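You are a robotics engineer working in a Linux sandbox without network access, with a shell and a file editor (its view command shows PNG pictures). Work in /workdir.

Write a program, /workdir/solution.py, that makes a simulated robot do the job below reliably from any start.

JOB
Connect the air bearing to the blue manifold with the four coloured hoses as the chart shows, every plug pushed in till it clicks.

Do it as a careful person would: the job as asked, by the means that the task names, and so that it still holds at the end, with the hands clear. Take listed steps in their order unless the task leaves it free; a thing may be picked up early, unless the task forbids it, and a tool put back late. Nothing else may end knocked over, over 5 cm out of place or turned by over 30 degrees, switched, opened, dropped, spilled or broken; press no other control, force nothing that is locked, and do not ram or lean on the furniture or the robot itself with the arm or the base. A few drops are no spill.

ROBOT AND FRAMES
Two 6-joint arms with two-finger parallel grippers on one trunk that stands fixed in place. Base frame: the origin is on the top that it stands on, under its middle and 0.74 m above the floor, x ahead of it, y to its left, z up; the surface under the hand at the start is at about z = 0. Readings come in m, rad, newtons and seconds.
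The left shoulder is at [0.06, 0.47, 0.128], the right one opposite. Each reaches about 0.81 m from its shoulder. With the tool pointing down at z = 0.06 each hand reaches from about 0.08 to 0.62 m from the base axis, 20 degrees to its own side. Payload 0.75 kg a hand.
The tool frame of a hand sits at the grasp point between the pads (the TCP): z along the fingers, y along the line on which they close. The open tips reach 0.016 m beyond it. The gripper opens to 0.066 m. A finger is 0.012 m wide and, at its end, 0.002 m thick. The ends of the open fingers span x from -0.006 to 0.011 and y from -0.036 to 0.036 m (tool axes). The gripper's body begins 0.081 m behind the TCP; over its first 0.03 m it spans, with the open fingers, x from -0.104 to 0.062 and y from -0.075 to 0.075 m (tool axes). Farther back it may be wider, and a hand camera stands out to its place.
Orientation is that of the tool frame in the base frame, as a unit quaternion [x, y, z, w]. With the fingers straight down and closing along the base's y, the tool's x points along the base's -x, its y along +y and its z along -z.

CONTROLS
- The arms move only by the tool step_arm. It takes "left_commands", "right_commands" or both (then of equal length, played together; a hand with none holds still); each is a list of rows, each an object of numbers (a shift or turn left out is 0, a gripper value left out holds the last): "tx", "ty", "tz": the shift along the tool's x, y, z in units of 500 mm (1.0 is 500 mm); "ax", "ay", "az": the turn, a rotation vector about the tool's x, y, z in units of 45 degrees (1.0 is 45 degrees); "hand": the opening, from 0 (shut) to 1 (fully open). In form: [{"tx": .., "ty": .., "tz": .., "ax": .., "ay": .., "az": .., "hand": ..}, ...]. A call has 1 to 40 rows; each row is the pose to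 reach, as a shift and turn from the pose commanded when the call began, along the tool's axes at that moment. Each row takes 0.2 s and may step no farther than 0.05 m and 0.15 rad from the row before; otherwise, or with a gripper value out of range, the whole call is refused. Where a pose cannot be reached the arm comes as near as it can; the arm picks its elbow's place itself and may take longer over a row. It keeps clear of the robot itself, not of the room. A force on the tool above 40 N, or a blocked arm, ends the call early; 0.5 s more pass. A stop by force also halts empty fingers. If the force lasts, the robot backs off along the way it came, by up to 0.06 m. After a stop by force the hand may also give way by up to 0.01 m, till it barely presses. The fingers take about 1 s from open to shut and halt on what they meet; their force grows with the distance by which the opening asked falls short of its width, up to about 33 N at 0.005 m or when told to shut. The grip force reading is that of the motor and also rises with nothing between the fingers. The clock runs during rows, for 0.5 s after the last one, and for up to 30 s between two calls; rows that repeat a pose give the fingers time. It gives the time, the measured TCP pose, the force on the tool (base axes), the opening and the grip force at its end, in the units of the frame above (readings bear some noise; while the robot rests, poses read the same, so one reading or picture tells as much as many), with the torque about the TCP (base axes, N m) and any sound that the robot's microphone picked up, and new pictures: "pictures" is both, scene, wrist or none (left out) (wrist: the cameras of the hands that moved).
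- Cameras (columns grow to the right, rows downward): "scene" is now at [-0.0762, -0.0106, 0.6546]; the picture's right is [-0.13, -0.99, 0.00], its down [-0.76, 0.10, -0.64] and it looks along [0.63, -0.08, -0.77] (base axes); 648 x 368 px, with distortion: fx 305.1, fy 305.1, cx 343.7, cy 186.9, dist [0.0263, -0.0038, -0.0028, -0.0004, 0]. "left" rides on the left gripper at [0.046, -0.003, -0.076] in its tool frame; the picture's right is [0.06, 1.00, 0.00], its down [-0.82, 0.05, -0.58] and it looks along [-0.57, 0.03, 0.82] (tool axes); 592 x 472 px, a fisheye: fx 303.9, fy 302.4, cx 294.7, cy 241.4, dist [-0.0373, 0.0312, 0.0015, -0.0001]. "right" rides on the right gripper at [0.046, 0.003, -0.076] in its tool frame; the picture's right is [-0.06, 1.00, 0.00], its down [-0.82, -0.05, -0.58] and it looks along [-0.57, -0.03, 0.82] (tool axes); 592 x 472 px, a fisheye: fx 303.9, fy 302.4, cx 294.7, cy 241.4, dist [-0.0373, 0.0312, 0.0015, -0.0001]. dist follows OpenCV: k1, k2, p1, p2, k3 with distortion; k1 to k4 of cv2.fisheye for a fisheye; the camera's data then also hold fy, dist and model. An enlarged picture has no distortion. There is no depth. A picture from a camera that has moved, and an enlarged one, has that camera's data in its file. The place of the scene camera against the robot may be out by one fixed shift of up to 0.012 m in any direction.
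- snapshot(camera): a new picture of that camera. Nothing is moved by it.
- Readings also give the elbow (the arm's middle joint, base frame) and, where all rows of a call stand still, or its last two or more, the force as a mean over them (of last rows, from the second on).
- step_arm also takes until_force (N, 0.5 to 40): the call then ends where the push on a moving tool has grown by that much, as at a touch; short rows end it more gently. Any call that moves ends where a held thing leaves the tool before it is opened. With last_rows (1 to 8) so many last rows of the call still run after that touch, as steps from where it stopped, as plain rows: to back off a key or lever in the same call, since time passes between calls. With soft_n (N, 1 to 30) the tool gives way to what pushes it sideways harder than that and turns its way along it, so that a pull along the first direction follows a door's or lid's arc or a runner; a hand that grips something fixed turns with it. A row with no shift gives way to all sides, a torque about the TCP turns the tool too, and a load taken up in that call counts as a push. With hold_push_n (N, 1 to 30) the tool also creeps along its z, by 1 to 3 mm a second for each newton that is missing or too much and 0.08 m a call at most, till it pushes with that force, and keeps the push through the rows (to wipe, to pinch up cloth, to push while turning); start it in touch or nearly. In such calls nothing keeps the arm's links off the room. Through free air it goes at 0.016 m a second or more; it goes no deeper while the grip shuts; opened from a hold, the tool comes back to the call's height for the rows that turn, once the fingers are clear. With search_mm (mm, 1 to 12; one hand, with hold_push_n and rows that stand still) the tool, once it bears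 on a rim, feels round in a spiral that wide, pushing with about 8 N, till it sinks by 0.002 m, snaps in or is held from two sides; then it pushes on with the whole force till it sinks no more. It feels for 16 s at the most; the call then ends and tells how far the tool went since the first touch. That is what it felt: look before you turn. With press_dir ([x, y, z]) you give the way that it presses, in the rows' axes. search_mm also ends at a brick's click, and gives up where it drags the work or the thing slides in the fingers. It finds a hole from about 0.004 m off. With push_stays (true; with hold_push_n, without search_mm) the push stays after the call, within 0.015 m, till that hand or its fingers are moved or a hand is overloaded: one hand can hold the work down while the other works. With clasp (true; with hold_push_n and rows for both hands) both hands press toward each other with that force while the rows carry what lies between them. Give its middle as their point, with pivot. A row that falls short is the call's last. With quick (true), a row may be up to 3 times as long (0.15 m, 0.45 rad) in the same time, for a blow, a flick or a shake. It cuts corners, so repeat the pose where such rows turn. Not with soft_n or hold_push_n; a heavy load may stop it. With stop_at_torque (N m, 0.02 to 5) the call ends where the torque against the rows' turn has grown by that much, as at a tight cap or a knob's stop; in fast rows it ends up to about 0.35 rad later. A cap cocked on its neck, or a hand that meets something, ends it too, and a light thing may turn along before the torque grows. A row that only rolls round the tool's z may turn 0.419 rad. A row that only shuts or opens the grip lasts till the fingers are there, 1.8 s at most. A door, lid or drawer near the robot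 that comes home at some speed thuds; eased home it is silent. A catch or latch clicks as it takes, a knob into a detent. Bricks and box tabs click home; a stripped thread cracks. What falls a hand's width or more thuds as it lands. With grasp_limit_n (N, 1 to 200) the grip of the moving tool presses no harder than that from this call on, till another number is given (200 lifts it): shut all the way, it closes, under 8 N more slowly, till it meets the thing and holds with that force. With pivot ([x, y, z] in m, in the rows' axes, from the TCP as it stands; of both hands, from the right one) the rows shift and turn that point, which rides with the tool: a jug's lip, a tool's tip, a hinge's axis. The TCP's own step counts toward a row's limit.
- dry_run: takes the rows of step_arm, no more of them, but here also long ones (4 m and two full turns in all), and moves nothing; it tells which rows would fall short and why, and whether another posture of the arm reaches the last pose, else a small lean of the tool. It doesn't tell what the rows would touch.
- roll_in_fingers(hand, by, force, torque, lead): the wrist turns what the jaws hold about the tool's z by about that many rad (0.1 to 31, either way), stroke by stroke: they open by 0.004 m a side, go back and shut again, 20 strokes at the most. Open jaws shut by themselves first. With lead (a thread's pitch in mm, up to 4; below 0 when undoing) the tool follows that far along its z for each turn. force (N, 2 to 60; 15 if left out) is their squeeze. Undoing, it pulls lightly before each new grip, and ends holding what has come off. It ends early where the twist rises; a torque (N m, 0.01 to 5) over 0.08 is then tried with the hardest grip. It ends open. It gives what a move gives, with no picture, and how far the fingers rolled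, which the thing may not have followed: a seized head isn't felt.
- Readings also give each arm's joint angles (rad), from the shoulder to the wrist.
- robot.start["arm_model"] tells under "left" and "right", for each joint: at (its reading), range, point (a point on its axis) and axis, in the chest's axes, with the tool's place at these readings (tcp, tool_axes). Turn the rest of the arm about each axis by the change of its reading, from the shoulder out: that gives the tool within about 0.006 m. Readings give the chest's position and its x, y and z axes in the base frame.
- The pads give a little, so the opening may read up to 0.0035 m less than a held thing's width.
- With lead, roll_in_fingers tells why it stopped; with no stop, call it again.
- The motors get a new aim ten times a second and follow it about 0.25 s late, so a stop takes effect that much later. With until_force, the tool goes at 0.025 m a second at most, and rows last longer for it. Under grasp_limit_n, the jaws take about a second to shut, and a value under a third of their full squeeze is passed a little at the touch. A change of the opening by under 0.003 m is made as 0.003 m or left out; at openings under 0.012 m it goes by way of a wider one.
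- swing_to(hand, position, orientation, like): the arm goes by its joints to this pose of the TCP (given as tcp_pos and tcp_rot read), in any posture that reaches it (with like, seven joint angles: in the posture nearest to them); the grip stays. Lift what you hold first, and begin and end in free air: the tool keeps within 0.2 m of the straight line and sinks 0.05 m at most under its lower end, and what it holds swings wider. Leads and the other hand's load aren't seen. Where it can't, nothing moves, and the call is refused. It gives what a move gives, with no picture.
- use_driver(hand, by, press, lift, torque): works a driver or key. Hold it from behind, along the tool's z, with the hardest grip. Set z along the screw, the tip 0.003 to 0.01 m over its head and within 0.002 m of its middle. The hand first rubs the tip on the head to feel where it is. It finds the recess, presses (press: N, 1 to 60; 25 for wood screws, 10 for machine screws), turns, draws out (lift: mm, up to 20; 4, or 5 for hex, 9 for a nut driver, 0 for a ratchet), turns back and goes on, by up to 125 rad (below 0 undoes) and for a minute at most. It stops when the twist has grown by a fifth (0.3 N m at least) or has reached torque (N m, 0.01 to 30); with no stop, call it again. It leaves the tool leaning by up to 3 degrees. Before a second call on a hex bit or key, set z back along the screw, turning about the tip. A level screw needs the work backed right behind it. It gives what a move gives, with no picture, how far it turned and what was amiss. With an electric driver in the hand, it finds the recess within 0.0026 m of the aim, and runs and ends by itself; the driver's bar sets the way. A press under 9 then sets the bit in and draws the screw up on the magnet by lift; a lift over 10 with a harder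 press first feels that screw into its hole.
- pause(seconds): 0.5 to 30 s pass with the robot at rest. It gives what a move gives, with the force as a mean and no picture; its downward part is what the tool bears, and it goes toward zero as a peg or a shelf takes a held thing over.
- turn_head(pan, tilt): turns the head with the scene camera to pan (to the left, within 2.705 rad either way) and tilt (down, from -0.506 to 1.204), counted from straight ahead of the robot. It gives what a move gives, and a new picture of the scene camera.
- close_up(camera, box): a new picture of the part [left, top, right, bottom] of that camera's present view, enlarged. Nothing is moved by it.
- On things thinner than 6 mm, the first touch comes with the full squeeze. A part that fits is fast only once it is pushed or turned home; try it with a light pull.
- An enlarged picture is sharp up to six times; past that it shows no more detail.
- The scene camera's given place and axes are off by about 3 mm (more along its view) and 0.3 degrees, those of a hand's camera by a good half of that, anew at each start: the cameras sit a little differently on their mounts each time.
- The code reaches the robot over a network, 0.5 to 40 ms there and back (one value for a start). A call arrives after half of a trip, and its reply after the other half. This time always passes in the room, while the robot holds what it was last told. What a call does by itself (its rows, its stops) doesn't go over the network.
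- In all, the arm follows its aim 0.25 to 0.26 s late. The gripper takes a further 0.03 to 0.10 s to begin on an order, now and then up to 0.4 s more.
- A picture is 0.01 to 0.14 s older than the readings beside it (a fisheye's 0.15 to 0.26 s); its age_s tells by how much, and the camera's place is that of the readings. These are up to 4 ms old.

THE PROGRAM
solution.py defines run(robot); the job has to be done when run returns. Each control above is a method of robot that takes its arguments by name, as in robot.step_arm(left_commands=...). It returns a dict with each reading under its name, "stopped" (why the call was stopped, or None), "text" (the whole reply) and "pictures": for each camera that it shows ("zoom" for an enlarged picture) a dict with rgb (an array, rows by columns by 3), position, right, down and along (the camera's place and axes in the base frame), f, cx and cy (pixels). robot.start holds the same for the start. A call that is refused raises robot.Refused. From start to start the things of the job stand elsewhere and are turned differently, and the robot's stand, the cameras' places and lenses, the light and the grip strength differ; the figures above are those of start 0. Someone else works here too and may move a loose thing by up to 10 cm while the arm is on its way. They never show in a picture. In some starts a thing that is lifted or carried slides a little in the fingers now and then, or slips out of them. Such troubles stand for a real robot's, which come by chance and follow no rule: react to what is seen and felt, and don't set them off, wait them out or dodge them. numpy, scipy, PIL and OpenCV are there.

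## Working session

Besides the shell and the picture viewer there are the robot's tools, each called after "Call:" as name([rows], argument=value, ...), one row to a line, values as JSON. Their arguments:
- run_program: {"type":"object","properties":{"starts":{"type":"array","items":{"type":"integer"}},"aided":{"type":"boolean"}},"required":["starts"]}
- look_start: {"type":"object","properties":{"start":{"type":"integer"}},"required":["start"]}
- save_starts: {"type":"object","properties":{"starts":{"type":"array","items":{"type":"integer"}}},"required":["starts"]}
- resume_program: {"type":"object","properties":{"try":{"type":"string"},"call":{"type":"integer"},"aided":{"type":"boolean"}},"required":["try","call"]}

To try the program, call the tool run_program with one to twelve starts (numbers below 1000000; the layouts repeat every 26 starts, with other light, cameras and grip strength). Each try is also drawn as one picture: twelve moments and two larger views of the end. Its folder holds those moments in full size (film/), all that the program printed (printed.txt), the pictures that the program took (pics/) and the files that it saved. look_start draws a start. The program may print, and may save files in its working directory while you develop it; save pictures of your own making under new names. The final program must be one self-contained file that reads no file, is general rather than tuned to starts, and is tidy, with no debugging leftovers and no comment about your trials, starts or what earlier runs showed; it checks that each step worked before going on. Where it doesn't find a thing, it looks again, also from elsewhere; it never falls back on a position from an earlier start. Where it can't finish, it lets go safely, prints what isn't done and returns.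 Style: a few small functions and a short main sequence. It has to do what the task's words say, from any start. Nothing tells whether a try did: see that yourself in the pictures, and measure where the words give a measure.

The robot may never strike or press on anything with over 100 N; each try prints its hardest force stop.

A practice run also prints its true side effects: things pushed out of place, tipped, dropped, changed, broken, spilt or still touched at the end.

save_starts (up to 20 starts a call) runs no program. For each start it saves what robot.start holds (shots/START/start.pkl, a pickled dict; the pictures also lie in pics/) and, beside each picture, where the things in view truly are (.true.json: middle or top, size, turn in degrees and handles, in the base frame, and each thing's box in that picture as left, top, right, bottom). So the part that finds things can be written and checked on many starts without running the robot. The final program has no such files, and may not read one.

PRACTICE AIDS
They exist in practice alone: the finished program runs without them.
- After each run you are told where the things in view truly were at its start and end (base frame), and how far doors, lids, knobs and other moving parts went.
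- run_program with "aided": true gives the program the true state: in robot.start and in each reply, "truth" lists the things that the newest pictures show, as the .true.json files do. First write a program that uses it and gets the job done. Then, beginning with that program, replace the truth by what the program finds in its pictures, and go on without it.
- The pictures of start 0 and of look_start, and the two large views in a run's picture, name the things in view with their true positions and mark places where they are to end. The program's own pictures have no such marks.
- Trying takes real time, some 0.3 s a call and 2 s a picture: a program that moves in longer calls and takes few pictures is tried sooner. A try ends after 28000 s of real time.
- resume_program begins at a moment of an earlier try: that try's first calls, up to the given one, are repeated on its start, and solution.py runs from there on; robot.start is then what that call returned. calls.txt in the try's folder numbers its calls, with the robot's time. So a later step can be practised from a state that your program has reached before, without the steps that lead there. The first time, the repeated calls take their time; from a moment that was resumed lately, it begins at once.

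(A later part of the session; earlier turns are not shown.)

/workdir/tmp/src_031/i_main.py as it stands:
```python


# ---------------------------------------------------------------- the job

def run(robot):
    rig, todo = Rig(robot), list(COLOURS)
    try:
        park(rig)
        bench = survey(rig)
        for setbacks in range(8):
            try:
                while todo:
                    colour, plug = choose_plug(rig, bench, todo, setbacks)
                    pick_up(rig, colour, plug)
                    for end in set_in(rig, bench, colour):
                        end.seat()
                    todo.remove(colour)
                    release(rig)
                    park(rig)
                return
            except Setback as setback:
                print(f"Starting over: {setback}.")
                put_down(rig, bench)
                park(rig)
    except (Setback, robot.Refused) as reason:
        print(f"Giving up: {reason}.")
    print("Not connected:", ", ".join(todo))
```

```bash
cd /workdir && ls && wc -l src/*.py && cat mk.sh && cat src/a_head.py src/e_arms.py
```

```text
exp
kin.py
last.sh
lp.py
lv.py
mk.sh
mont.py
pic.py
pics
pl.sh
plog.py
push.sh
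rp.py
runs
seqs.py
shots
solution.py
src
st.py
start0
survey
t1.py
t10.py
t11.py
t12.py
t13.py
t14.py
t15.py
t16.py
t17.py
t18.py
t19.py
t2.py
t20.py
t21.py
t22.py
t23.py
t24.py
t25.py
t26.py
t27.py
t28.py
t3.py
t4.py
t5.py
t6.py
t7.py
t8.py
t9.py
t9b.py
th.py
th2.py
tmp
  212 src/a_head.py
  104 src/b_vision.py
   60 src/c_spot.py
   50 src/d_chart.py
   96 src/e_arms.py
   91 src/f_bench.py
  171 src/g_handle.py
  170 src/h_insert.py
   23 src/i_main.py
  977 total
#!/bin/bash
cd /workdir && cat src/*.py exp/dbg.py "$@" > solution.py && python3 -c "import ast;ast.parse(open('solution.py').read())"
"""Connect the air bearing to the manifold with four hoses, as the chart shows."""
import cv2
import numpy as np
from scipy.optimize import least_squares, linear_sum_assignment
from scipy.spatial.transform import Rotation

UP = np.array([0.0, 0.0, 1.0])
SOCKET_Z, PITCH = 0.0365, 0.042
RING_INNER, RING_OUTER = 0.00673, 0.00942
# Plug outlines as (distance from the body's middle towards the tip, radius).
BODY = np.array([(-0.014, 0.006), (-0.012, 0.008), (0.013, 0.008), (0.014, 0.007)])
STEM = np.array([(0.014, 0.003), (0.0283, 0.003), (0.0298, 0.002)])
TIP = STEM[-1, 0]
PATCH = (0.62, 0.66)  # the part of the table that one picture is searched for plugs in
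COLOURS = ("red", "yellow", "blue", "green")
SIDES = {"left": 1, "right": -1}
SHOULDER = (0.06, 0.47, 0.128)
PARKED = [0.09, -0.41, 0.0, 1.67, 0.0, 1.89, -0.61]  # joint angles of an arm that is out of the way
LEAN = 48  # degrees between the fingers and a plug that is held for pushing in
HOLD = 0.0065  # how far above the middle of its body such a plug is held


class Setback(Exception):
    """A step did not work; the message says what was seen or felt."""


# ---------------------------------------------------------------- geometry

def unit(v):
    return v / np.linalg.norm(v, axis=-1, keepdims=True)


def heading(degrees):
    return np.array([np.cos(np.radians(degrees)), np.sin(np.radians(degrees)), 0.0])


def azimuth(v):
    return np.degrees(np.arctan2(v[1], v[0]))


def wrap(degrees):
    return (degrees + 180) % 360 - 180


def angle(a, b):
    return np.degrees(np.arccos(np.clip(unit(a) @ unit(b), -1, 1)))


def turn(vector):
    return Rotation.from_rotvec(vector).as_matrix()


def turn_between(a, b):
    axis = np.cross(a, b)
    return turn(axis / (np.linalg.norm(axis) + 1e-12) * np.radians(angle(a, b)))


def axes(z, x):
    """The rotation with this z axis and its x axis as near to x as can be."""
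    z = unit(z)
    x = unit(x - z * (x @ z))
    return np.column_stack([x, np.cross(z, x), z])


class Pose:
    """A rigid transform; pose(points) applies it and a @ b chains two."""

    def __init__(self, p=(0, 0, 0), R=np.eye(3)):
        self.p, self.R = np.array(p, float), np.array(R, float)

    def __call__(self, points):
        return np.asarray(points) @ self.R.T + self.p

    def __matmul__(self, other):
        return Pose(self(other.p), self.R @ other.R)

    @property
    def z(self):
        return self.R[:, 2]

    def inverse(self):
        return Pose(-self.R.T @ self.p, self.R.T)

    def shifted(self, shift):
        return Pose(self.p + shift, self.R)

    def turned(self, R, pivot):
        return Pose(pivot + R @ (self.p - pivot), R @ self.R)


# ---------------------------------------------------------------- pictures

def white_balanced(rgb):
    """The picture without the colour cast of its grey parts."""
    pixels = np.r_[rgb[::5, ::5].reshape(-1, 3), [[128, 128, 128]]]
    grey = pixels[(pixels.min(1) > 0.72 * pixels.max(1)) & (pixels.min(1) > 40) & (pixels.max(1) < 250)]
    return (rgb / np.median(grey / grey.mean(1, keepdims=True), axis=0)).astype(np.float32)


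class View:
    """A picture with its camera."""

    def __init__(self, picture):
        self.rgb = white_balanced(picture["rgb"])
        self.pose = Pose(picture["position"], axes(np.array(picture["along"]), np.array(picture["right"])))
        self.f = np.array([picture["f"], picture.get("fy", picture["f"])])
        self.c = np.array([picture["cx"], picture["cy"]])
        self.fisheye = picture.get("model") == "fisheye"
        self.dist = np.array(picture.get("dist", np.zeros(5)), float)

    def project(self, points):
        q = self.pose.inverse()(points)
        if self.fisheye:
            r = np.hypot(q[..., :1], q[..., 1:2]) + 1e-12
            t = np.minimum(np.arctan2(r, q[..., 2:]), 1.5)
            return q[..., :2] / r * t * np.polyval(np.r_[self.dist[::-1], 1], t * t) * self.f + self.c
        n = np.clip(q[..., :2] / np.maximum(q[..., 2:], 1e-6), -2.5, 2.5)
        k1, k2, p1, p2, _ = self.dist
        rr, tangential = (n * n).sum(-1, keepdims=True), np.array([p2, p1])
        n = n * (1 + k1 * rr + k2 * rr * rr + 2 * (n @ tangential)[..., None]) + rr * tangential
        return n * self.f + self.c

    def rays(self, pixels):
        K = np.array([[self.f[0], 0, self.c[0]], [0, self.f[1], self.c[1]], [0, 0, 1]])
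        undistort = cv2.fisheye.undistortPoints if self.fisheye else cv2.undistortPoints
        n = undistort(np.array(pixels, float).reshape(-1, 1, 2), K, self.dist).reshape(-1, 2)
        return unit(np.c_[n, np.ones(len(n))] @ self.pose.R.T)

    def on_level(self, pixels, z):
        rays = self.rays(pixels)
        return self.pose.p + rays * (z - self.pose.p[2]) / rays[:, 2:]

    def shows(self, pixels, margin=2):
        return ((pixels >= margin) & (pixels < np.array(self.rgb.shape[1::-1]) - margin - 1)).all(-1)

    def flatten(self, plane, size, step):
        """The picture laid onto the x-y plane of a pose, and the points of that plane."""
        x, y = (np.arange(-s / 2, s / 2, step) for s in size)
        points = plane(np.stack([*np.meshgrid(x, y), np.zeros((len(y), len(x)))], -1))
        return sample(self.rgb, self.project(points), cv2.BORDER_CONSTANT), points


def sample(image, pixels, border=cv2.BORDER_REPLICATE):
    return cv2.remap(image, pixels.astype(np.float32), None, cv2.INTER_LINEAR, borderMode=border)


def blur(image, sigma):
    return cv2.GaussianBlur(image, (0, 0), sigma)


def tint(rgb, colour):
    """How strongly each pixel leans to a hose colour; grey gives 0."""
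    r, g, b = np.moveaxis(rgb, -1, 0)
    return {"red": r - np.maximum(g, b) - np.maximum(g - b, 0), "green": g - np.maximum(r, b),
            "blue": b - np.maximum(r, g), "yellow": np.minimum(r - b, 1.5 * (g - b))}[colour]


def find_edges(image, pixels, normals, reach):
    """Where an image falls off along each normal: the offsets and the edges' strengths."""
    step = max(reach / 12, 0.5)
    t = np.arange(-reach - 2 * step, reach + 2.5 * step, step)
    along = normals[:, ::-1] * [1, -1]
    profile = sum(sample(image, (pixels + s * along)[:, None] + normals[:, None] * t[:, None]) for s in (-1.5, 0, 1.5))
    fall = (profile[:, :-2] - profile[:, 2:]) / 3
    fall = np.linalg.norm(fall, axis=2) if fall.ndim == 3 else fall
    t = t[1:-1]
    k = 1 + np.argmax((np.sqrt(np.maximum(fall, 0)) * np.exp(-0.5 * (t / reach) ** 2))[:, 1:-1], axis=1)
    before, peak, after = (fall[np.arange(len(k)), k + i] for i in (-1, 0, 1))
    within = np.clip(0.5 * (before - after) / np.minimum(before - 2 * peak + after, -1e-6), -0.5, 0.5)
    return t[k] + within * step, np.where(peak >= np.maximum(before, after), peak, 0)


def fit_outline(view, outline, guess, pivot, slack, reaches):
    """Move a model till its outline lies on the picture's edges.

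    outline(pose) yields (edge image, model points, outward normals in the picture). The model turns
    about the pivot; slack is its likely error (m, rad); reaches are the edge search widths (m).
    Returns the pose and the share of the outline that the picture bears out.
    """
    centre = guess(pivot)
    scale = view.f[0] / np.linalg.norm(centre - view.pose.p)
    x, sigma = np.zeros(6), np.repeat(slack, 3)

    def place(x):
        return guess.turned(turn(x[3:]), centre).shifted(x[:3])

    for reach in reaches:
        reach, found = max(reach * scale, 2.5), []
        for image, points, normals in outline(place(x)):
            pixels = view.project(place(x)(points))
            seen = view.shows(pixels)
            if seen.any():
                offsets, strength = find_edges(image, pixels[seen], normals[seen], reach)
                found.append((points[seen], normals[seen], pixels[seen] + normals[seen] * offsets[:, None],
                              np.clip(strength / 5 - 0.4, 0, 1)))
        if not found:
            return guess, 0.0
        points, normals, edges, trust = map(np.concatenate, zip(*found))
        width = max(reach / 4, 0.8)

        def misses(x):
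            return ((view.project(place(x)(points)) - edges) * normals).sum(1) / width

        for _ in range(3):
            weight = 0.5 * np.sqrt(trust / (1 + misses(x) ** 2))
            x = least_squares(lambda x: np.r_[misses(x) * weight, x / sigma], x, method="lm", x_scale=sigma, max_nfev=15).x
    return place(x), float(np.mean(trust * (np.abs(misses(x)) < 2)))


def circle(radius, count):
    t = np.arange(count) * 2 * np.pi / count
    return radius * np.c_[np.cos(t), np.sin(t), np.zeros(count)]


# ---------------------------------------------------------------- robot

def tool(azimuth, tilt=0):
    """The tool's orientation when it points down, tilted up towards an azimuth, with its camera behind."""
    return axes(heading(azimuth) * np.sin(np.radians(tilt)) - UP * np.cos(np.radians(tilt)), -heading(azimuth) - UP)


def mirrored(hand, x, y, z):
    return np.array([x, y * SIDES[hand], z])


def other(hand):
    return "right" if hand == "left" else "left"


def arm_azimuth(hand, position):
    return azimuth(position - mirrored(hand, *SHOULDER))


def tool_azimuth(hand, pose):
    """The tool's azimuth, counted on from the direction in which its arm points."""
    arm = arm_azimuth(hand, pose.p)
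    return arm + wrap(azimuth(pose.R[:, 1]) - 90 - arm)


class Rig:
    """The robot with its latest readings."""

    def __init__(self, robot):
        self.robot, self.state, self.clicks = robot, dict(robot.start), dict.fromkeys(SIDES, 0)

    def call(self, control, **arguments):
        reply = getattr(self.robot, control)(**arguments)
        self.state.update(reply)
        for hand in SIDES:
            self.clicks[hand] += "snap" in reply["text"] and hand + "_commands" in arguments
        return reply

    def pose(self, hand):
        return Pose(self.state[hand + "_tcp_pos"], Rotation.from_quat(self.state[hand + "_tcp_rot"]).as_matrix())

    def force(self, hand):
        return np.array(self.state[hand + "_ft_force"])

    def holds(self, hand):
        return 0.003 < self.state[hand + "_opening"] < 0.018

    def holders(self):
        return [hand for hand in SIDES if self.holds(hand)]

    def look(self, camera, box=None):
        if box is None:
            return View(self.call("snapshot", camera=camera)["pictures"][camera])
        return View(self.call("close_up", camera=camera, box=[int(side) for side in box])["pictures"]["zoom"])

    def zoom(self, scene, middle, half):
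        """An enlarged scene picture of the box with this middle and half size."""
        pixels = scene.project(middle + half * (2 * np.array(list(np.ndindex(2, 2, 2))) - 1))
        return self.look("scene", np.r_[np.maximum(pixels.min(0), 0), np.minimum(pixels.max(0), scene.rgb.shape[1::-1])])

    def move(self, goals, step=0.035, opening=None):
        """Take the hands straight to their goal poses, arriving together; the opening is for empty hands."""
        ways, commands = {}, {}
        for hand, goal in goals.items():
            way = self.pose(hand).inverse() @ goal
            ways[hand] = np.r_[way.p, Rotation.from_matrix(way.R).as_rotvec()]
        count = max(max(np.linalg.norm(way[:3]) / step, np.linalg.norm(way[3:]) / 0.13) for way in ways.values())
        count = int(np.clip(np.ceil(count), 1, 39))
        for hand, way in ways.items():
            way = way / np.repeat([0.5, np.pi / 4], 3)
            rows = [dict(zip(("tx", "ty", "tz", "ax", "ay", "az"), (way * min(k / count, 1)).tolist()))
                    for k in range(1, count + 2)]
            if opening is not None and not self.holds(hand):
                rows[0]["hand"] = opening / 0.066
            commands[hand + "_commands"] = rows
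        reply = self.call("step_arm", **commands)
        if reply["stopped"]:
            raise Setback(f"a move was stopped ({reply['stopped']})")
        return reply

    def swing(self, goals, **options):
        """A move whose turn about the vertical goes the way that the wrist allows."""
        middles = {}
        for hand, goal in goals.items():
            start = self.pose(hand)
            first, last = tool_azimuth(hand, start), tool_azimuth(hand, goal)
            if abs(last - first) > 110:
                middles[hand] = Pose(np.maximum((start.p + goal.p) / 2, [-1, -1, 0.27]), tool((first + last) / 2))
        if middles:
            self.move(middles, **options)
        self.move(goals, **options)

    def grip(self, hand, opening):
        return self.call("step_arm", **{hand + "_commands": [{"hand": opening / 0.066}]})
```

```bash
cd /workdir && cat src/h_insert.py src/i_main.py
```

```text
# ---------------------------------------------------------------- plugging in

class End:
    """One hand with its plug, steered to its socket by the hand's camera."""

    def __init__(self, rig, bench, hand, colour, plug):
        self.rig, self.hand, self.colour, self.plug = rig, hand, colour, plug
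        self.socket = bench.socket(colour, hand)
        self.rings = np.array(sorted(bench.sockets.reshape(-1, 3), key=lambda ring: np.linalg.norm(ring - self.socket)))
        self.error = bench.errors[hand]
        self.offset, self.axis, self.lead = 0.05 * UP, -UP, 0.0
        self.clicks = rig.clicks[hand]

    @property
    def home(self):
        """Whether the plug was heard to click or is seen to sit past its catch."""
        return self.rig.clicks[self.hand] > self.clicks or self.offset[2] < -0.0155

    def over_socket(self, height, back=0):
        """The tool pose that puts the plug upright this high over the socket and this far short of it."""
        side = SIDES[self.hand]
        R = tool(-side * max(90, 22 - side * arm_azimuth(self.hand, self.socket)), LEAN)
        R = self.error.R @ turn_between(R @ self.plug.z, -UP) @ R
        return Pose(self.error(self.socket) + [0, side * back, height] - R @ self.plug(TIP * UP), R)

    def locate(self):
        """Find the sockets in the hand's camera, which is not quite where the readings put it."""
        view = self.rig.look(self.hand)
        guesses = [match_rings(view, self.rings, self.error.shifted(UP * higher)) for higher in (0, 0.012, -0.01)]
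        error, quality = max((fit_rings(view, self.rings, guess) for guess in guesses + [self.error]), key=lambda fit: fit[1])
        if quality < 0.1:
            raise Setback(f"the {self.colour} plug's socket is not in view")
        self.error = error

    def look(self):
        """Measure where the plug's tip is from the socket, and how the plug leans."""
        view, pose = self.rig.look(self.hand, [150, 0, 440, 290]), self.rig.pose(self.hand)
        if not self.rig.holds(self.hand):
            raise Setback(f"the {self.colour} plug has slipped out of the fingers")
        error, _ = fit_rings(view, self.rings, self.error)
        self.support = fit_rings(view, self.rings[:1], error, [0.0004])[1]
        if self.support > 0.22:
            self.error = error
        else:
            self.locate()
        sunk = SOCKET_Z - (self.error.inverse() @ pose @ self.plug)(TIP * UP)[2]
        hidden = (sunk + 0.0005) * (sunk > 0.002)
        plug, self.quality = track_plug(view, self.colour, pose @ self.plug, hidden=hidden)
        if self.quality < 0.45:
            plug, self.quality = max((plug, self.quality), fit_plug(view, self.colour, pose @ self.plug, hidden=hidden), key=lambda fit: fit[1])
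        self.plug, plug = pose.inverse() @ plug, self.error.inverse() @ plug
        self.offset, self.axis = plug(TIP * UP) - self.socket, plug.z

    def aim(self):
        """Bring the tip nearer to the socket's mouth; it goes the last bit down only when it is right over the hole."""
        pose, height = self.rig.pose(self.hand), self.offset[2]
        goal = max(height / 2, 0.002)
        if np.linalg.norm(self.offset[:2]) < 0.0015 and height < 0.005:
            goal = height - 0.003
        if height > 0.004:
            pose = pose.turned(turn_between(self.axis, -UP), pose(self.plug(TIP * UP)))
        self.rig.move({self.hand: pose.shifted(UP * goal - self.offset)}, step=0.005)

    def press(self, step, steer=0.7):
        """Push the plug a little deeper while leaning it back upright, as a cocked stem jams.

        The soft arm pushes straight down only when it is also led towards its shoulder; the lead is
        the part of the way that the arm takes up.
        """
        pose, outward = self.rig.pose(self.hand), heading(arm_azimuth(self.hand, self.socket))
        leaning = np.r_[steer * np.clip(self.axis[:2], -0.1, 0.1), -1]
        goal = pose.turned(turn_between(leaning, -UP), pose(self.plug((TIP + 0.03) * UP)))
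        self.rig.move({self.hand: goal.shifted(self.rig.force(self.hand) * [1e-4, 1e-4, 0] - step * (UP + 0.3 * outward))}, step=0.004)
        self.lead += step + (self.rig.pose(self.hand).p - pose.p)[2]

    def enter(self):
        """Set the stem into the socket as far as it goes with a light push.

        The plug comes in low from the side, so that its body moves aside any hose that sags over the socket.
        """
        for _ in range(3):
            if not self.withdraw():
                return
            for height, back in ((0.035, 0.028), (0.016, 0.028), (0.016, 0.028), (0.016, 0)):
                self.rig.move({self.hand: self.over_socket(height, back)}, step=0.012)
            self.lead = 0.0
            for _ in range(24):
                self.look()
                if self.offset[2] < -0.008:
                    return
                if self.rig.force(self.hand)[2] > 18:
                    break
                if self.offset[2] < -0.002:
                    self.press(0.003)
                else:
                    self.aim()
        raise Setback(f"the {self.colour} plug does not enter its socket")

    def withdraw(self):
        """Draw a plug that has not clicked straight out of its socket; tells whether it is out."""
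        for _ in range(14):
            if self.offset[2] > 0.002 or not self.rig.holds(self.hand):
                return True
            if self.home or self.offset[2] < -0.0138:
                break
            self.press(-0.004)
            self.look()
        return False

    def push_home(self):
        """Push ever harder till the plug clicks or has slid too far up the fingers, then take the load off."""
        for _ in range(14):
            self.look()
            force = self.rig.force(self.hand)[2]
            if self.home or force > 33 or self.plug.p @ self.plug.z < 0.005:
                break
            self.press(0.004 if force < 27 else 0)
        for share in (0.6, 1):
            if self.rig.force(self.hand)[2] > 4:
                self.press(-share * self.lead, steer=0)
        self.look()

    def regrip(self):
        """Take a new grip on the plug where it stands in its socket."""
        standing = self.rig.pose(self.hand) @ self.plug
        R = self.rig.pose(self.hand).R @ turn([0, np.radians(angle(self.plug.z, UP) - LEAN + 3), 0])
        self.rig.grip(self.hand, 0.021)
        for _ in range(2):
            self.rig.move({self.hand: Pose(standing(-HOLD * UP) - 0.004 * R[:, 2], R)}, step=0.004)
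        take_hold(self.rig, self.hand, self.colour)
        self.plug, self.lead = self.rig.pose(self.hand).inverse() @ standing, 0.0
        self.look()

    def seat(self):
        """Push the plug home, if need be with a new grip or after setting it in anew; tells whether it clicked."""
        for attempt in range(5):
            try:
                if self.offset[2] < -0.005 and (attempt or angle(self.plug.z, UP) > LEAN + 3):
                    self.regrip()
                if self.offset[2] > -0.005 or attempt in (2, 4):
                    self.enter()
                self.push_home()
            except Setback as setback:
                print(f"Trying again: {setback}.")
            if self.home:
                return True
        return False


def set_in(rig, bench, colour):
    """From one plug in hand to both stems standing in their sockets."""
    for _ in range(4):
        ends = [End(rig, bench, hand, colour, plug) for hand, plug in hold_both_ends(rig, colour).items()]
        try:
            for height in (0.21, 0.07, 0.035):
                rig.move({end.hand: end.over_socket(height, back=0.015) for end in ends}, step=0.025)
            for end in ends:
                end.locate()
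                bench.errors[end.hand] = end.error
            for end in ends:
                end.enter()
            return ends
        except Setback as setback:
            print(f"Trying again: {setback}.")
            if not all(end.withdraw() for end in ends):
                return ends
            rise(rig, 0.28)
    raise Setback(f"the {colour} hose does not go in")


# ---------------------------------------------------------------- the job

def run(robot):
    rig, bench, tries, connected = Rig(robot), None, dict.fromkeys(COLOURS, 0), []
    for rounds_left in reversed(range(18)):
        try:
            put_down(rig, bench)
            park(rig)
            if not tries or rounds_left < 3:
                break
            bench = bench or survey(rig)
            colour, plug = choose_plug(rig, bench, tries)
            pick_up(rig, colour, plug)
            ends = set_in(rig, bench, colour)
            del tries[colour]
            if all([end.seat() for end in ends]):
                connected.append(colour)
        except (Setback, robot.Refused) as setback:
            print(f"Starting over: {setback}.")
    missing = [colour for colour in COLOURS if colour not in connected]
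    print("Not connected: " + ", ".join(missing) if missing else "All four hoses are connected.")
```

```bash
cd /workdir && cat src/g_handle.py; cat exp/dbg.py
```

```text
# ---------------------------------------------------------------- getting both plugs in hand

def inward(hand, y, z, tilt):
    """A tool pose over the middle of the bench that faces the other hand."""
    return Pose(mirrored(hand, 0.25, y, z), tool(-90 * SIDES[hand], tilt))


def rise(rig, height):
    """Lift the hands that are lower than this straight up."""
    low = {hand: rig.pose(hand) for hand in SIDES if rig.pose(hand).p[2] < height - 0.02}
    if low:
        rig.move({hand: pose.shifted(UP * (height - pose.p[2])) for hand, pose in low.items()}, step=0.025)


def park(rig):
    """Take the empty hands up and out of the scene camera's view."""
    rise(rig, 0.19)
    for hand, side in SIDES.items():
        goal = Pose(mirrored(hand, 0.28, 0.45, 0.32), tool(-40 * side))
        try:
            rig.call("swing_to", hand=hand, position=goal.p.tolist(), like=PARKED,
                     orientation=Rotation.from_matrix(goal.R).as_quat().tolist())
        except rig.robot.Refused:
            rig.swing({hand: goal})


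def take_hold(rig, hand, colour):
    rig.grip(hand, 0)
    if not 0.0105 < rig.state[hand + "_opening"] < 0.017:
        rig.grip(hand, 0.03)
        raise Setback(f"the fingers missed the {colour} plug")


def pick_up(rig, colour, plug):
    """Grip a lying plug from above with the nearer hand, and lift the hose clear of the table."""
    hand = "left" if plug.p[1] > 0 else "right"
    yaw = wrap(azimuth(-plug.z) - arm_azimuth(hand, plug.p))

    def above(height):
        turned = yaw + wrap(azimuth(-plug.z) - arm_azimuth(hand, plug.p) - yaw)
        return Pose(plug.p + UP * (0.010 + height), tool(arm_azimuth(hand, plug.p) + np.clip(turned, -170, 170)))

    rig.swing({hand: above(0.12)}, opening=0.066)
    plug = find_plug(rig.look(hand), colour, plug, 0.04)
    for height in (0.05, 0.02, 0.02, 0.02):
        rig.move({hand: above(height)}, opening=0.04 if height > 0.02 else 0.028)
        plug = find_plug(rig.look(hand), colour, plug, 0.02)
        if height < 0.03 and np.linalg.norm((plug.p - rig.pose(hand).p)[:2]) < 0.003:
            break
    for _ in range(3):
        rig.move({hand: above(0)}, step=0.01)
        if rig.force(hand)[2] > 10:
            rig.move({hand: rig.pose(hand).shifted(UP * rig.force(hand)[2] / 3000)})
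            break
        if abs(rig.pose(hand).p[2] - above(0).p[2]) < 0.0015:
            break
    take_hold(rig, hand, colour)
    rig.move({hand: rig.pose(hand).shifted(UP * 0.16)})
    rig.move({hand: Pose((rig.pose(hand).p + mirrored(hand, 0.25, 0.27, 0.5)) / 2, rig.pose(hand).R)})
    rig.swing({hand: inward(hand, 0.27, 0.34, 0)})
    rig.move({hand: inward(hand, 0.22, 0.42, 55)})


def held_plug(rig, hand, colour):
    """The pose of the held plug in the tool's frame."""
    view, pose, fits = rig.look(hand, [150, 40, 440, 330]), rig.pose(hand), []
    for lean, middle in ((LEAN, [0.005, 0, 0.008]), (90, [0, 0, 0.01])):
        guess = Pose(middle, axes(turn([0, np.radians(lean), 0]) @ UP, heading(90)))
        fits.append(fit_plug(view, colour, pose @ guess, reach=0.006))
    return pose.inverse() @ max(fits, key=lambda fit: fit[1])[0]


def well_held(plug):
    """Whether the fingers hold a plug's upper half at a slant that keeps the hand's camera above the bearing."""
    return LEAN - 9 < angle(plug.z, UP) < LEAN + 3 and 0.006 < plug.p @ plug.z < 0.0145 and np.cross(plug.p, plug.z)[1] < 0.008


def dangling(holder, plug):
    """The pose in which the holder lets the hose arch over towards the other hand, and where its free plug then hangs."""
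    tilt = max(angle(plug.z, UP) - 42, 10)
    height = 0.365 + 0.001 * tilt
    return inward(holder, 0.09, height, tilt), Pose(mirrored(holder, 0.25, 0.02, height - 0.16), axes(mirrored(holder, 0, 0.15, -1), heading(0)))


def take_hanging(rig, hand, colour):
    """Let the hose dangle from the other hand, and grip its free plug at a slant."""
    holder, ahead = other(hand), heading(-90 * SIDES[hand])
    top, plug = dangling(holder, held_plug(rig, holder, colour))
    lookout = plug.p - 0.13 * ahead + 0.06 * UP + np.random.uniform(-0.01, 0.01, 3)
    rig.move({holder: top, hand: Pose(lookout, tool(azimuth(ahead), 70))}, opening=0.066)
    rig.call("pause", seconds=3)
    view = rig.look(hand)
    plug = find_plug(view, colour, plug, 0.1)
    # The tool stays rolled a little against the plug, so that the hose passes beside the hand's housing.
    aside = hose_aside(view, colour, plug)
    askew = heading(0) * np.copysign(max(0.032 - abs(aside), 0), aside) / 0.125

    def grasp(back):
        return Pose(plug(-HOLD * UP) - 0.004 * R[:, 2] - back * ahead, R)

    for back in (0.045, 0.012, 0, 0, 0):
        if back:
            R = axes(plug.z + askew, ahead) @ axes(-UP, heading(0)).T @ tool(0, LEAN)
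        rig.move({hand: grasp(back)})
        plug = find_plug(rig.look(hand), colour, plug, 0.025 + back / 3)
        if back == 0 and np.linalg.norm((rig.pose(hand).p - grasp(0).p) * [0.4, 1, 1]) < 0.002:
            break
    take_hold(rig, hand, colour)


def let_go(rig, hand, plugs):
    """Release one of the two held plugs where it will hang from the other hand."""
    holder = other(hand)
    top, plug = dangling(holder, plugs[holder])
    rig.move({either: inward(either, 0.08, 0.3, 55) for either in SIDES})
    rig.move({holder: top, hand: Pose(plug.p, tool(-90 * SIDES[hand], min(angle(plugs[hand].z, UP) + 10, 75)))})
    rig.grip(hand, 0.066)
    rig.move({hand: rig.pose(hand).shifted(mirrored(hand, 0, 0.1, 0))})


def shake_out(rig, holder):
    """Turn the holding hand over and back, so that a hose that is caught on it or on itself drops free."""
    rig.move({other(holder): rig.pose(other(holder)).shifted(mirrored(holder, 0, -0.08, 0))})
    rig.move({holder: inward(holder, 0.22, 0.46, 80), other(holder): inward(other(holder), 0.15, 0.3, 60)})
    for roll in (90, 180, 90, 0):
        rig.move({holder: inward(holder, 0.22, 0.46, 80) @ Pose(R=turn(-UP * np.radians(roll) * SIDES[holder]))})
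    rig.call("pause", seconds=5)


def hold_both_ends(rig, colour):
    """From one plug in hand to both plugs held at a slant; gives their poses in the tools' frames."""
    for _ in range(10):
        if not rig.holders():
            raise Setback(f"the {colour} hose has slipped out of the fingers")
        try:
            if len(rig.holders()) == 1:
                take_hanging(rig, other(*rig.holders()), colour)
            plugs = {hand: held_plug(rig, hand, colour) for hand in SIDES}
            if all(map(well_held, plugs.values())):
                return plugs
            let_go(rig, max(SIDES, key=lambda hand: (not well_held(plugs[hand]), rig.pose(hand).p[2])), plugs)
        except Setback as setback:
            print(f"Trying again: {setback}.")
            if len(rig.holders()) == 1:
                shake_out(rig, *rig.holders())
    raise Setback(f"the {colour} plugs do not come to sit well in the fingers")


def release(rig, hands):
    """Open these hands where they are and draw them back."""
    for hand in hands:
        rig.grip(hand, 0.026)
    rig.move({hand: rig.pose(hand) @ Pose(-0.05 * UP) for hand in hands}, step=0.015)
    rig.move({hand: rig.pose(hand).shifted(mirrored(hand, 0, 0.08, 0.1)) for hand in hands})


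def put_down(rig, bench):
    """Empty the hands: what is down at a socket or the table stays there, the rest is laid on a free spot."""
    low = [hand for hand in SIDES if rig.pose(hand).p[2] < 0.15]
    if low:
        release(rig, low)
    rise(rig, 0.3 if rig.holders() else 0.19)
    if len(rig.holders()) == 2:
        release(rig, ["left"])
    for hand in rig.holders():
        place = max((mirrored(hand, x, y, 0.04) for x, y in ((0.3, 0.3), (0.18, 0.22))), key=bench.room)
        rig.swing({hand: Pose(place + [0, 0, 0.3], tool(-90 * SIDES[hand], 20))})
        rig.move({hand: Pose(place, tool(-90 * SIDES[hand]))})
        release(rig, [hand])


import time as _time, builtins as _b
_log=open('log.txt','w')
LOUD=[False]
def print(*a):
    _b.print(*a,file=_log,flush=True)
    if LOUD[0]: _b.print(*a)
np.set_printoptions(precision=3, suppress=True, linewidth=220)
_call = Rig.call
_n = [0]
def _dbg_call(self, control, **a):
    t = _time.time()
    try:
        r = _call(self, control, **a)
    except Exception as e:
        print('   !! refused', control, e); raise
    if control in ('step_arm','swing_to','pause','turn_head'): _n[0] += 1
    ex = [l for l in r['text'].split('\n') if not l.startswith(('left_', 'right_', 'time_s', 'chest', 'head pan','taken')) and 'times; it has' not in l and 'joints allow' not in l and 'stops so far' not in l and l.strip()]
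    if ex: print('   >>', control, [e[:200] for e in ex])
    return r
Rig.call = _dbg_call
_move = Rig.move
VERBOSE = [True]
def _dbg_move(self, goals, *a, **k):
    r = _move(self, goals, *a, **k)
    for h, g in goals.items():
        p = self.pose(h)
        if VERBOSE[0]: print(f"t={r['time_s']} {h[0]} {p.p} err {np.round((p.p-g.p)*1000,1)} {np.degrees(np.linalg.norm(Rotation.from_matrix(p.R@g.R.T).as_rotvec())):.1f}° F {r[h+'_ft_force']} op {r[h+'_opening']} q {np.round(np.array(r[h+'_joint angles'])[4:],2)}")
    return r
Rig.move = _dbg_move
def truth(rig, c='red'):
    return [(t['centre'], t.get('tilt'), t.get('yaw')) for t in rig.state.get('truth', []) if c + ' hose plug' in t['name']]
def _wrap(name, fmt, owner=None, kw=False):
    g = globals(); f = getattr(owner, name) if owner else g[name]
    def w(*a, **k):
        r = f(*a, **k); print('   ', name, fmt(r, *a)); return r
    setattr(owner, name, w) if owner else g.__setitem__(name, w)
_wrap('fit_plug', lambda r, v, *a: f'{r[0].p} {r[0].z} q {r[1]:.2f}')
_wrap('held_plug', lambda r, rig, h, c: f'{h} p {np.round(r.p*1000,1)} z {r.z} lean {angle(r.z,UP):.0f} above {r.p@r.z*1000:.1f} ok {well_held(r)}')
_wrap('look', lambda r, e: f'{e.hand} off {np.round(e.offset*1000,1)} tilt {np.round(np.degrees(e.axis[:2]),1)} q {np.round([e.quality,e.support],2)} E {np.round(np.degrees(Rotation.from_matrix(e.error.R).as_rotvec()),1)} lean {angle(e.plug.z,UP):.0f} p {np.round(e.plug.p*1000,1)}', End)
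_wrap('grip', lambda r, rig, h, o: f"{h} {rig.state[h+'_opening']} {rig.state[h+'_finger_force']}", Rig)
_wrap('choose_plug', lambda r, *a: (r[0], r[1].p[:2].round(3).tolist(), round(azimuth(r[1].z))))
_wrap('hose_aside', lambda r, *a: f'{r*1000:.0f}')
_print=print
def print(*a):
    _print(*a)
    if a and isinstance(a[0],str) and a[0].startswith(('Trying','Starting','Giving','Not conn','All four','Looking')) and not LOUD[0]: _b.print(f't={_T[0]:.0f}',*a)
_T=[0]
_call2=Rig.call
def _c(self,*a,**k):
    r=_call2(self,*a,**k); _T[0]=self.state['time_s']; return r
Rig.call=_c
_pu=pick_up
def pick_up(rig,colour,plug):
    print('=====',colour); return _pu(rig,colour,plug)
_wrap('survey', lambda b, rig: f'{b.plan} {b.chart} {b.sockets[:,0].tolist()}')

_wrap('press', lambda r, e, st, **k: f'{e.hand} step {st*1000:.0f} lead {e.lead*1000:.0f} F {e.rig.force(e.hand)}', End)
_wrap('regrip', lambda r, e: e.hand, End)

_wrap('locate', lambda r, e: f'{e.hand} {np.round((e.error(e.socket)-e.socket)*1000)}', End)
_wrap('shake_out', lambda r, rig, h: h)
_wrap('find_plug', lambda r, v, c, g, w: f'{r.p} {r.z} moved {np.round((r.p-g.p)*1000)}')
_P=[0]
_call3=Rig.call
def _c3(self,control,**k):
    r=_call3(self,control,**k)
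    if control in ('snapshot','close_up','turn_head'): _print(f'pic {_P[0]} {k.get("camera")}'); _P[0]+=1
    return r
Rig.call=_c3
```

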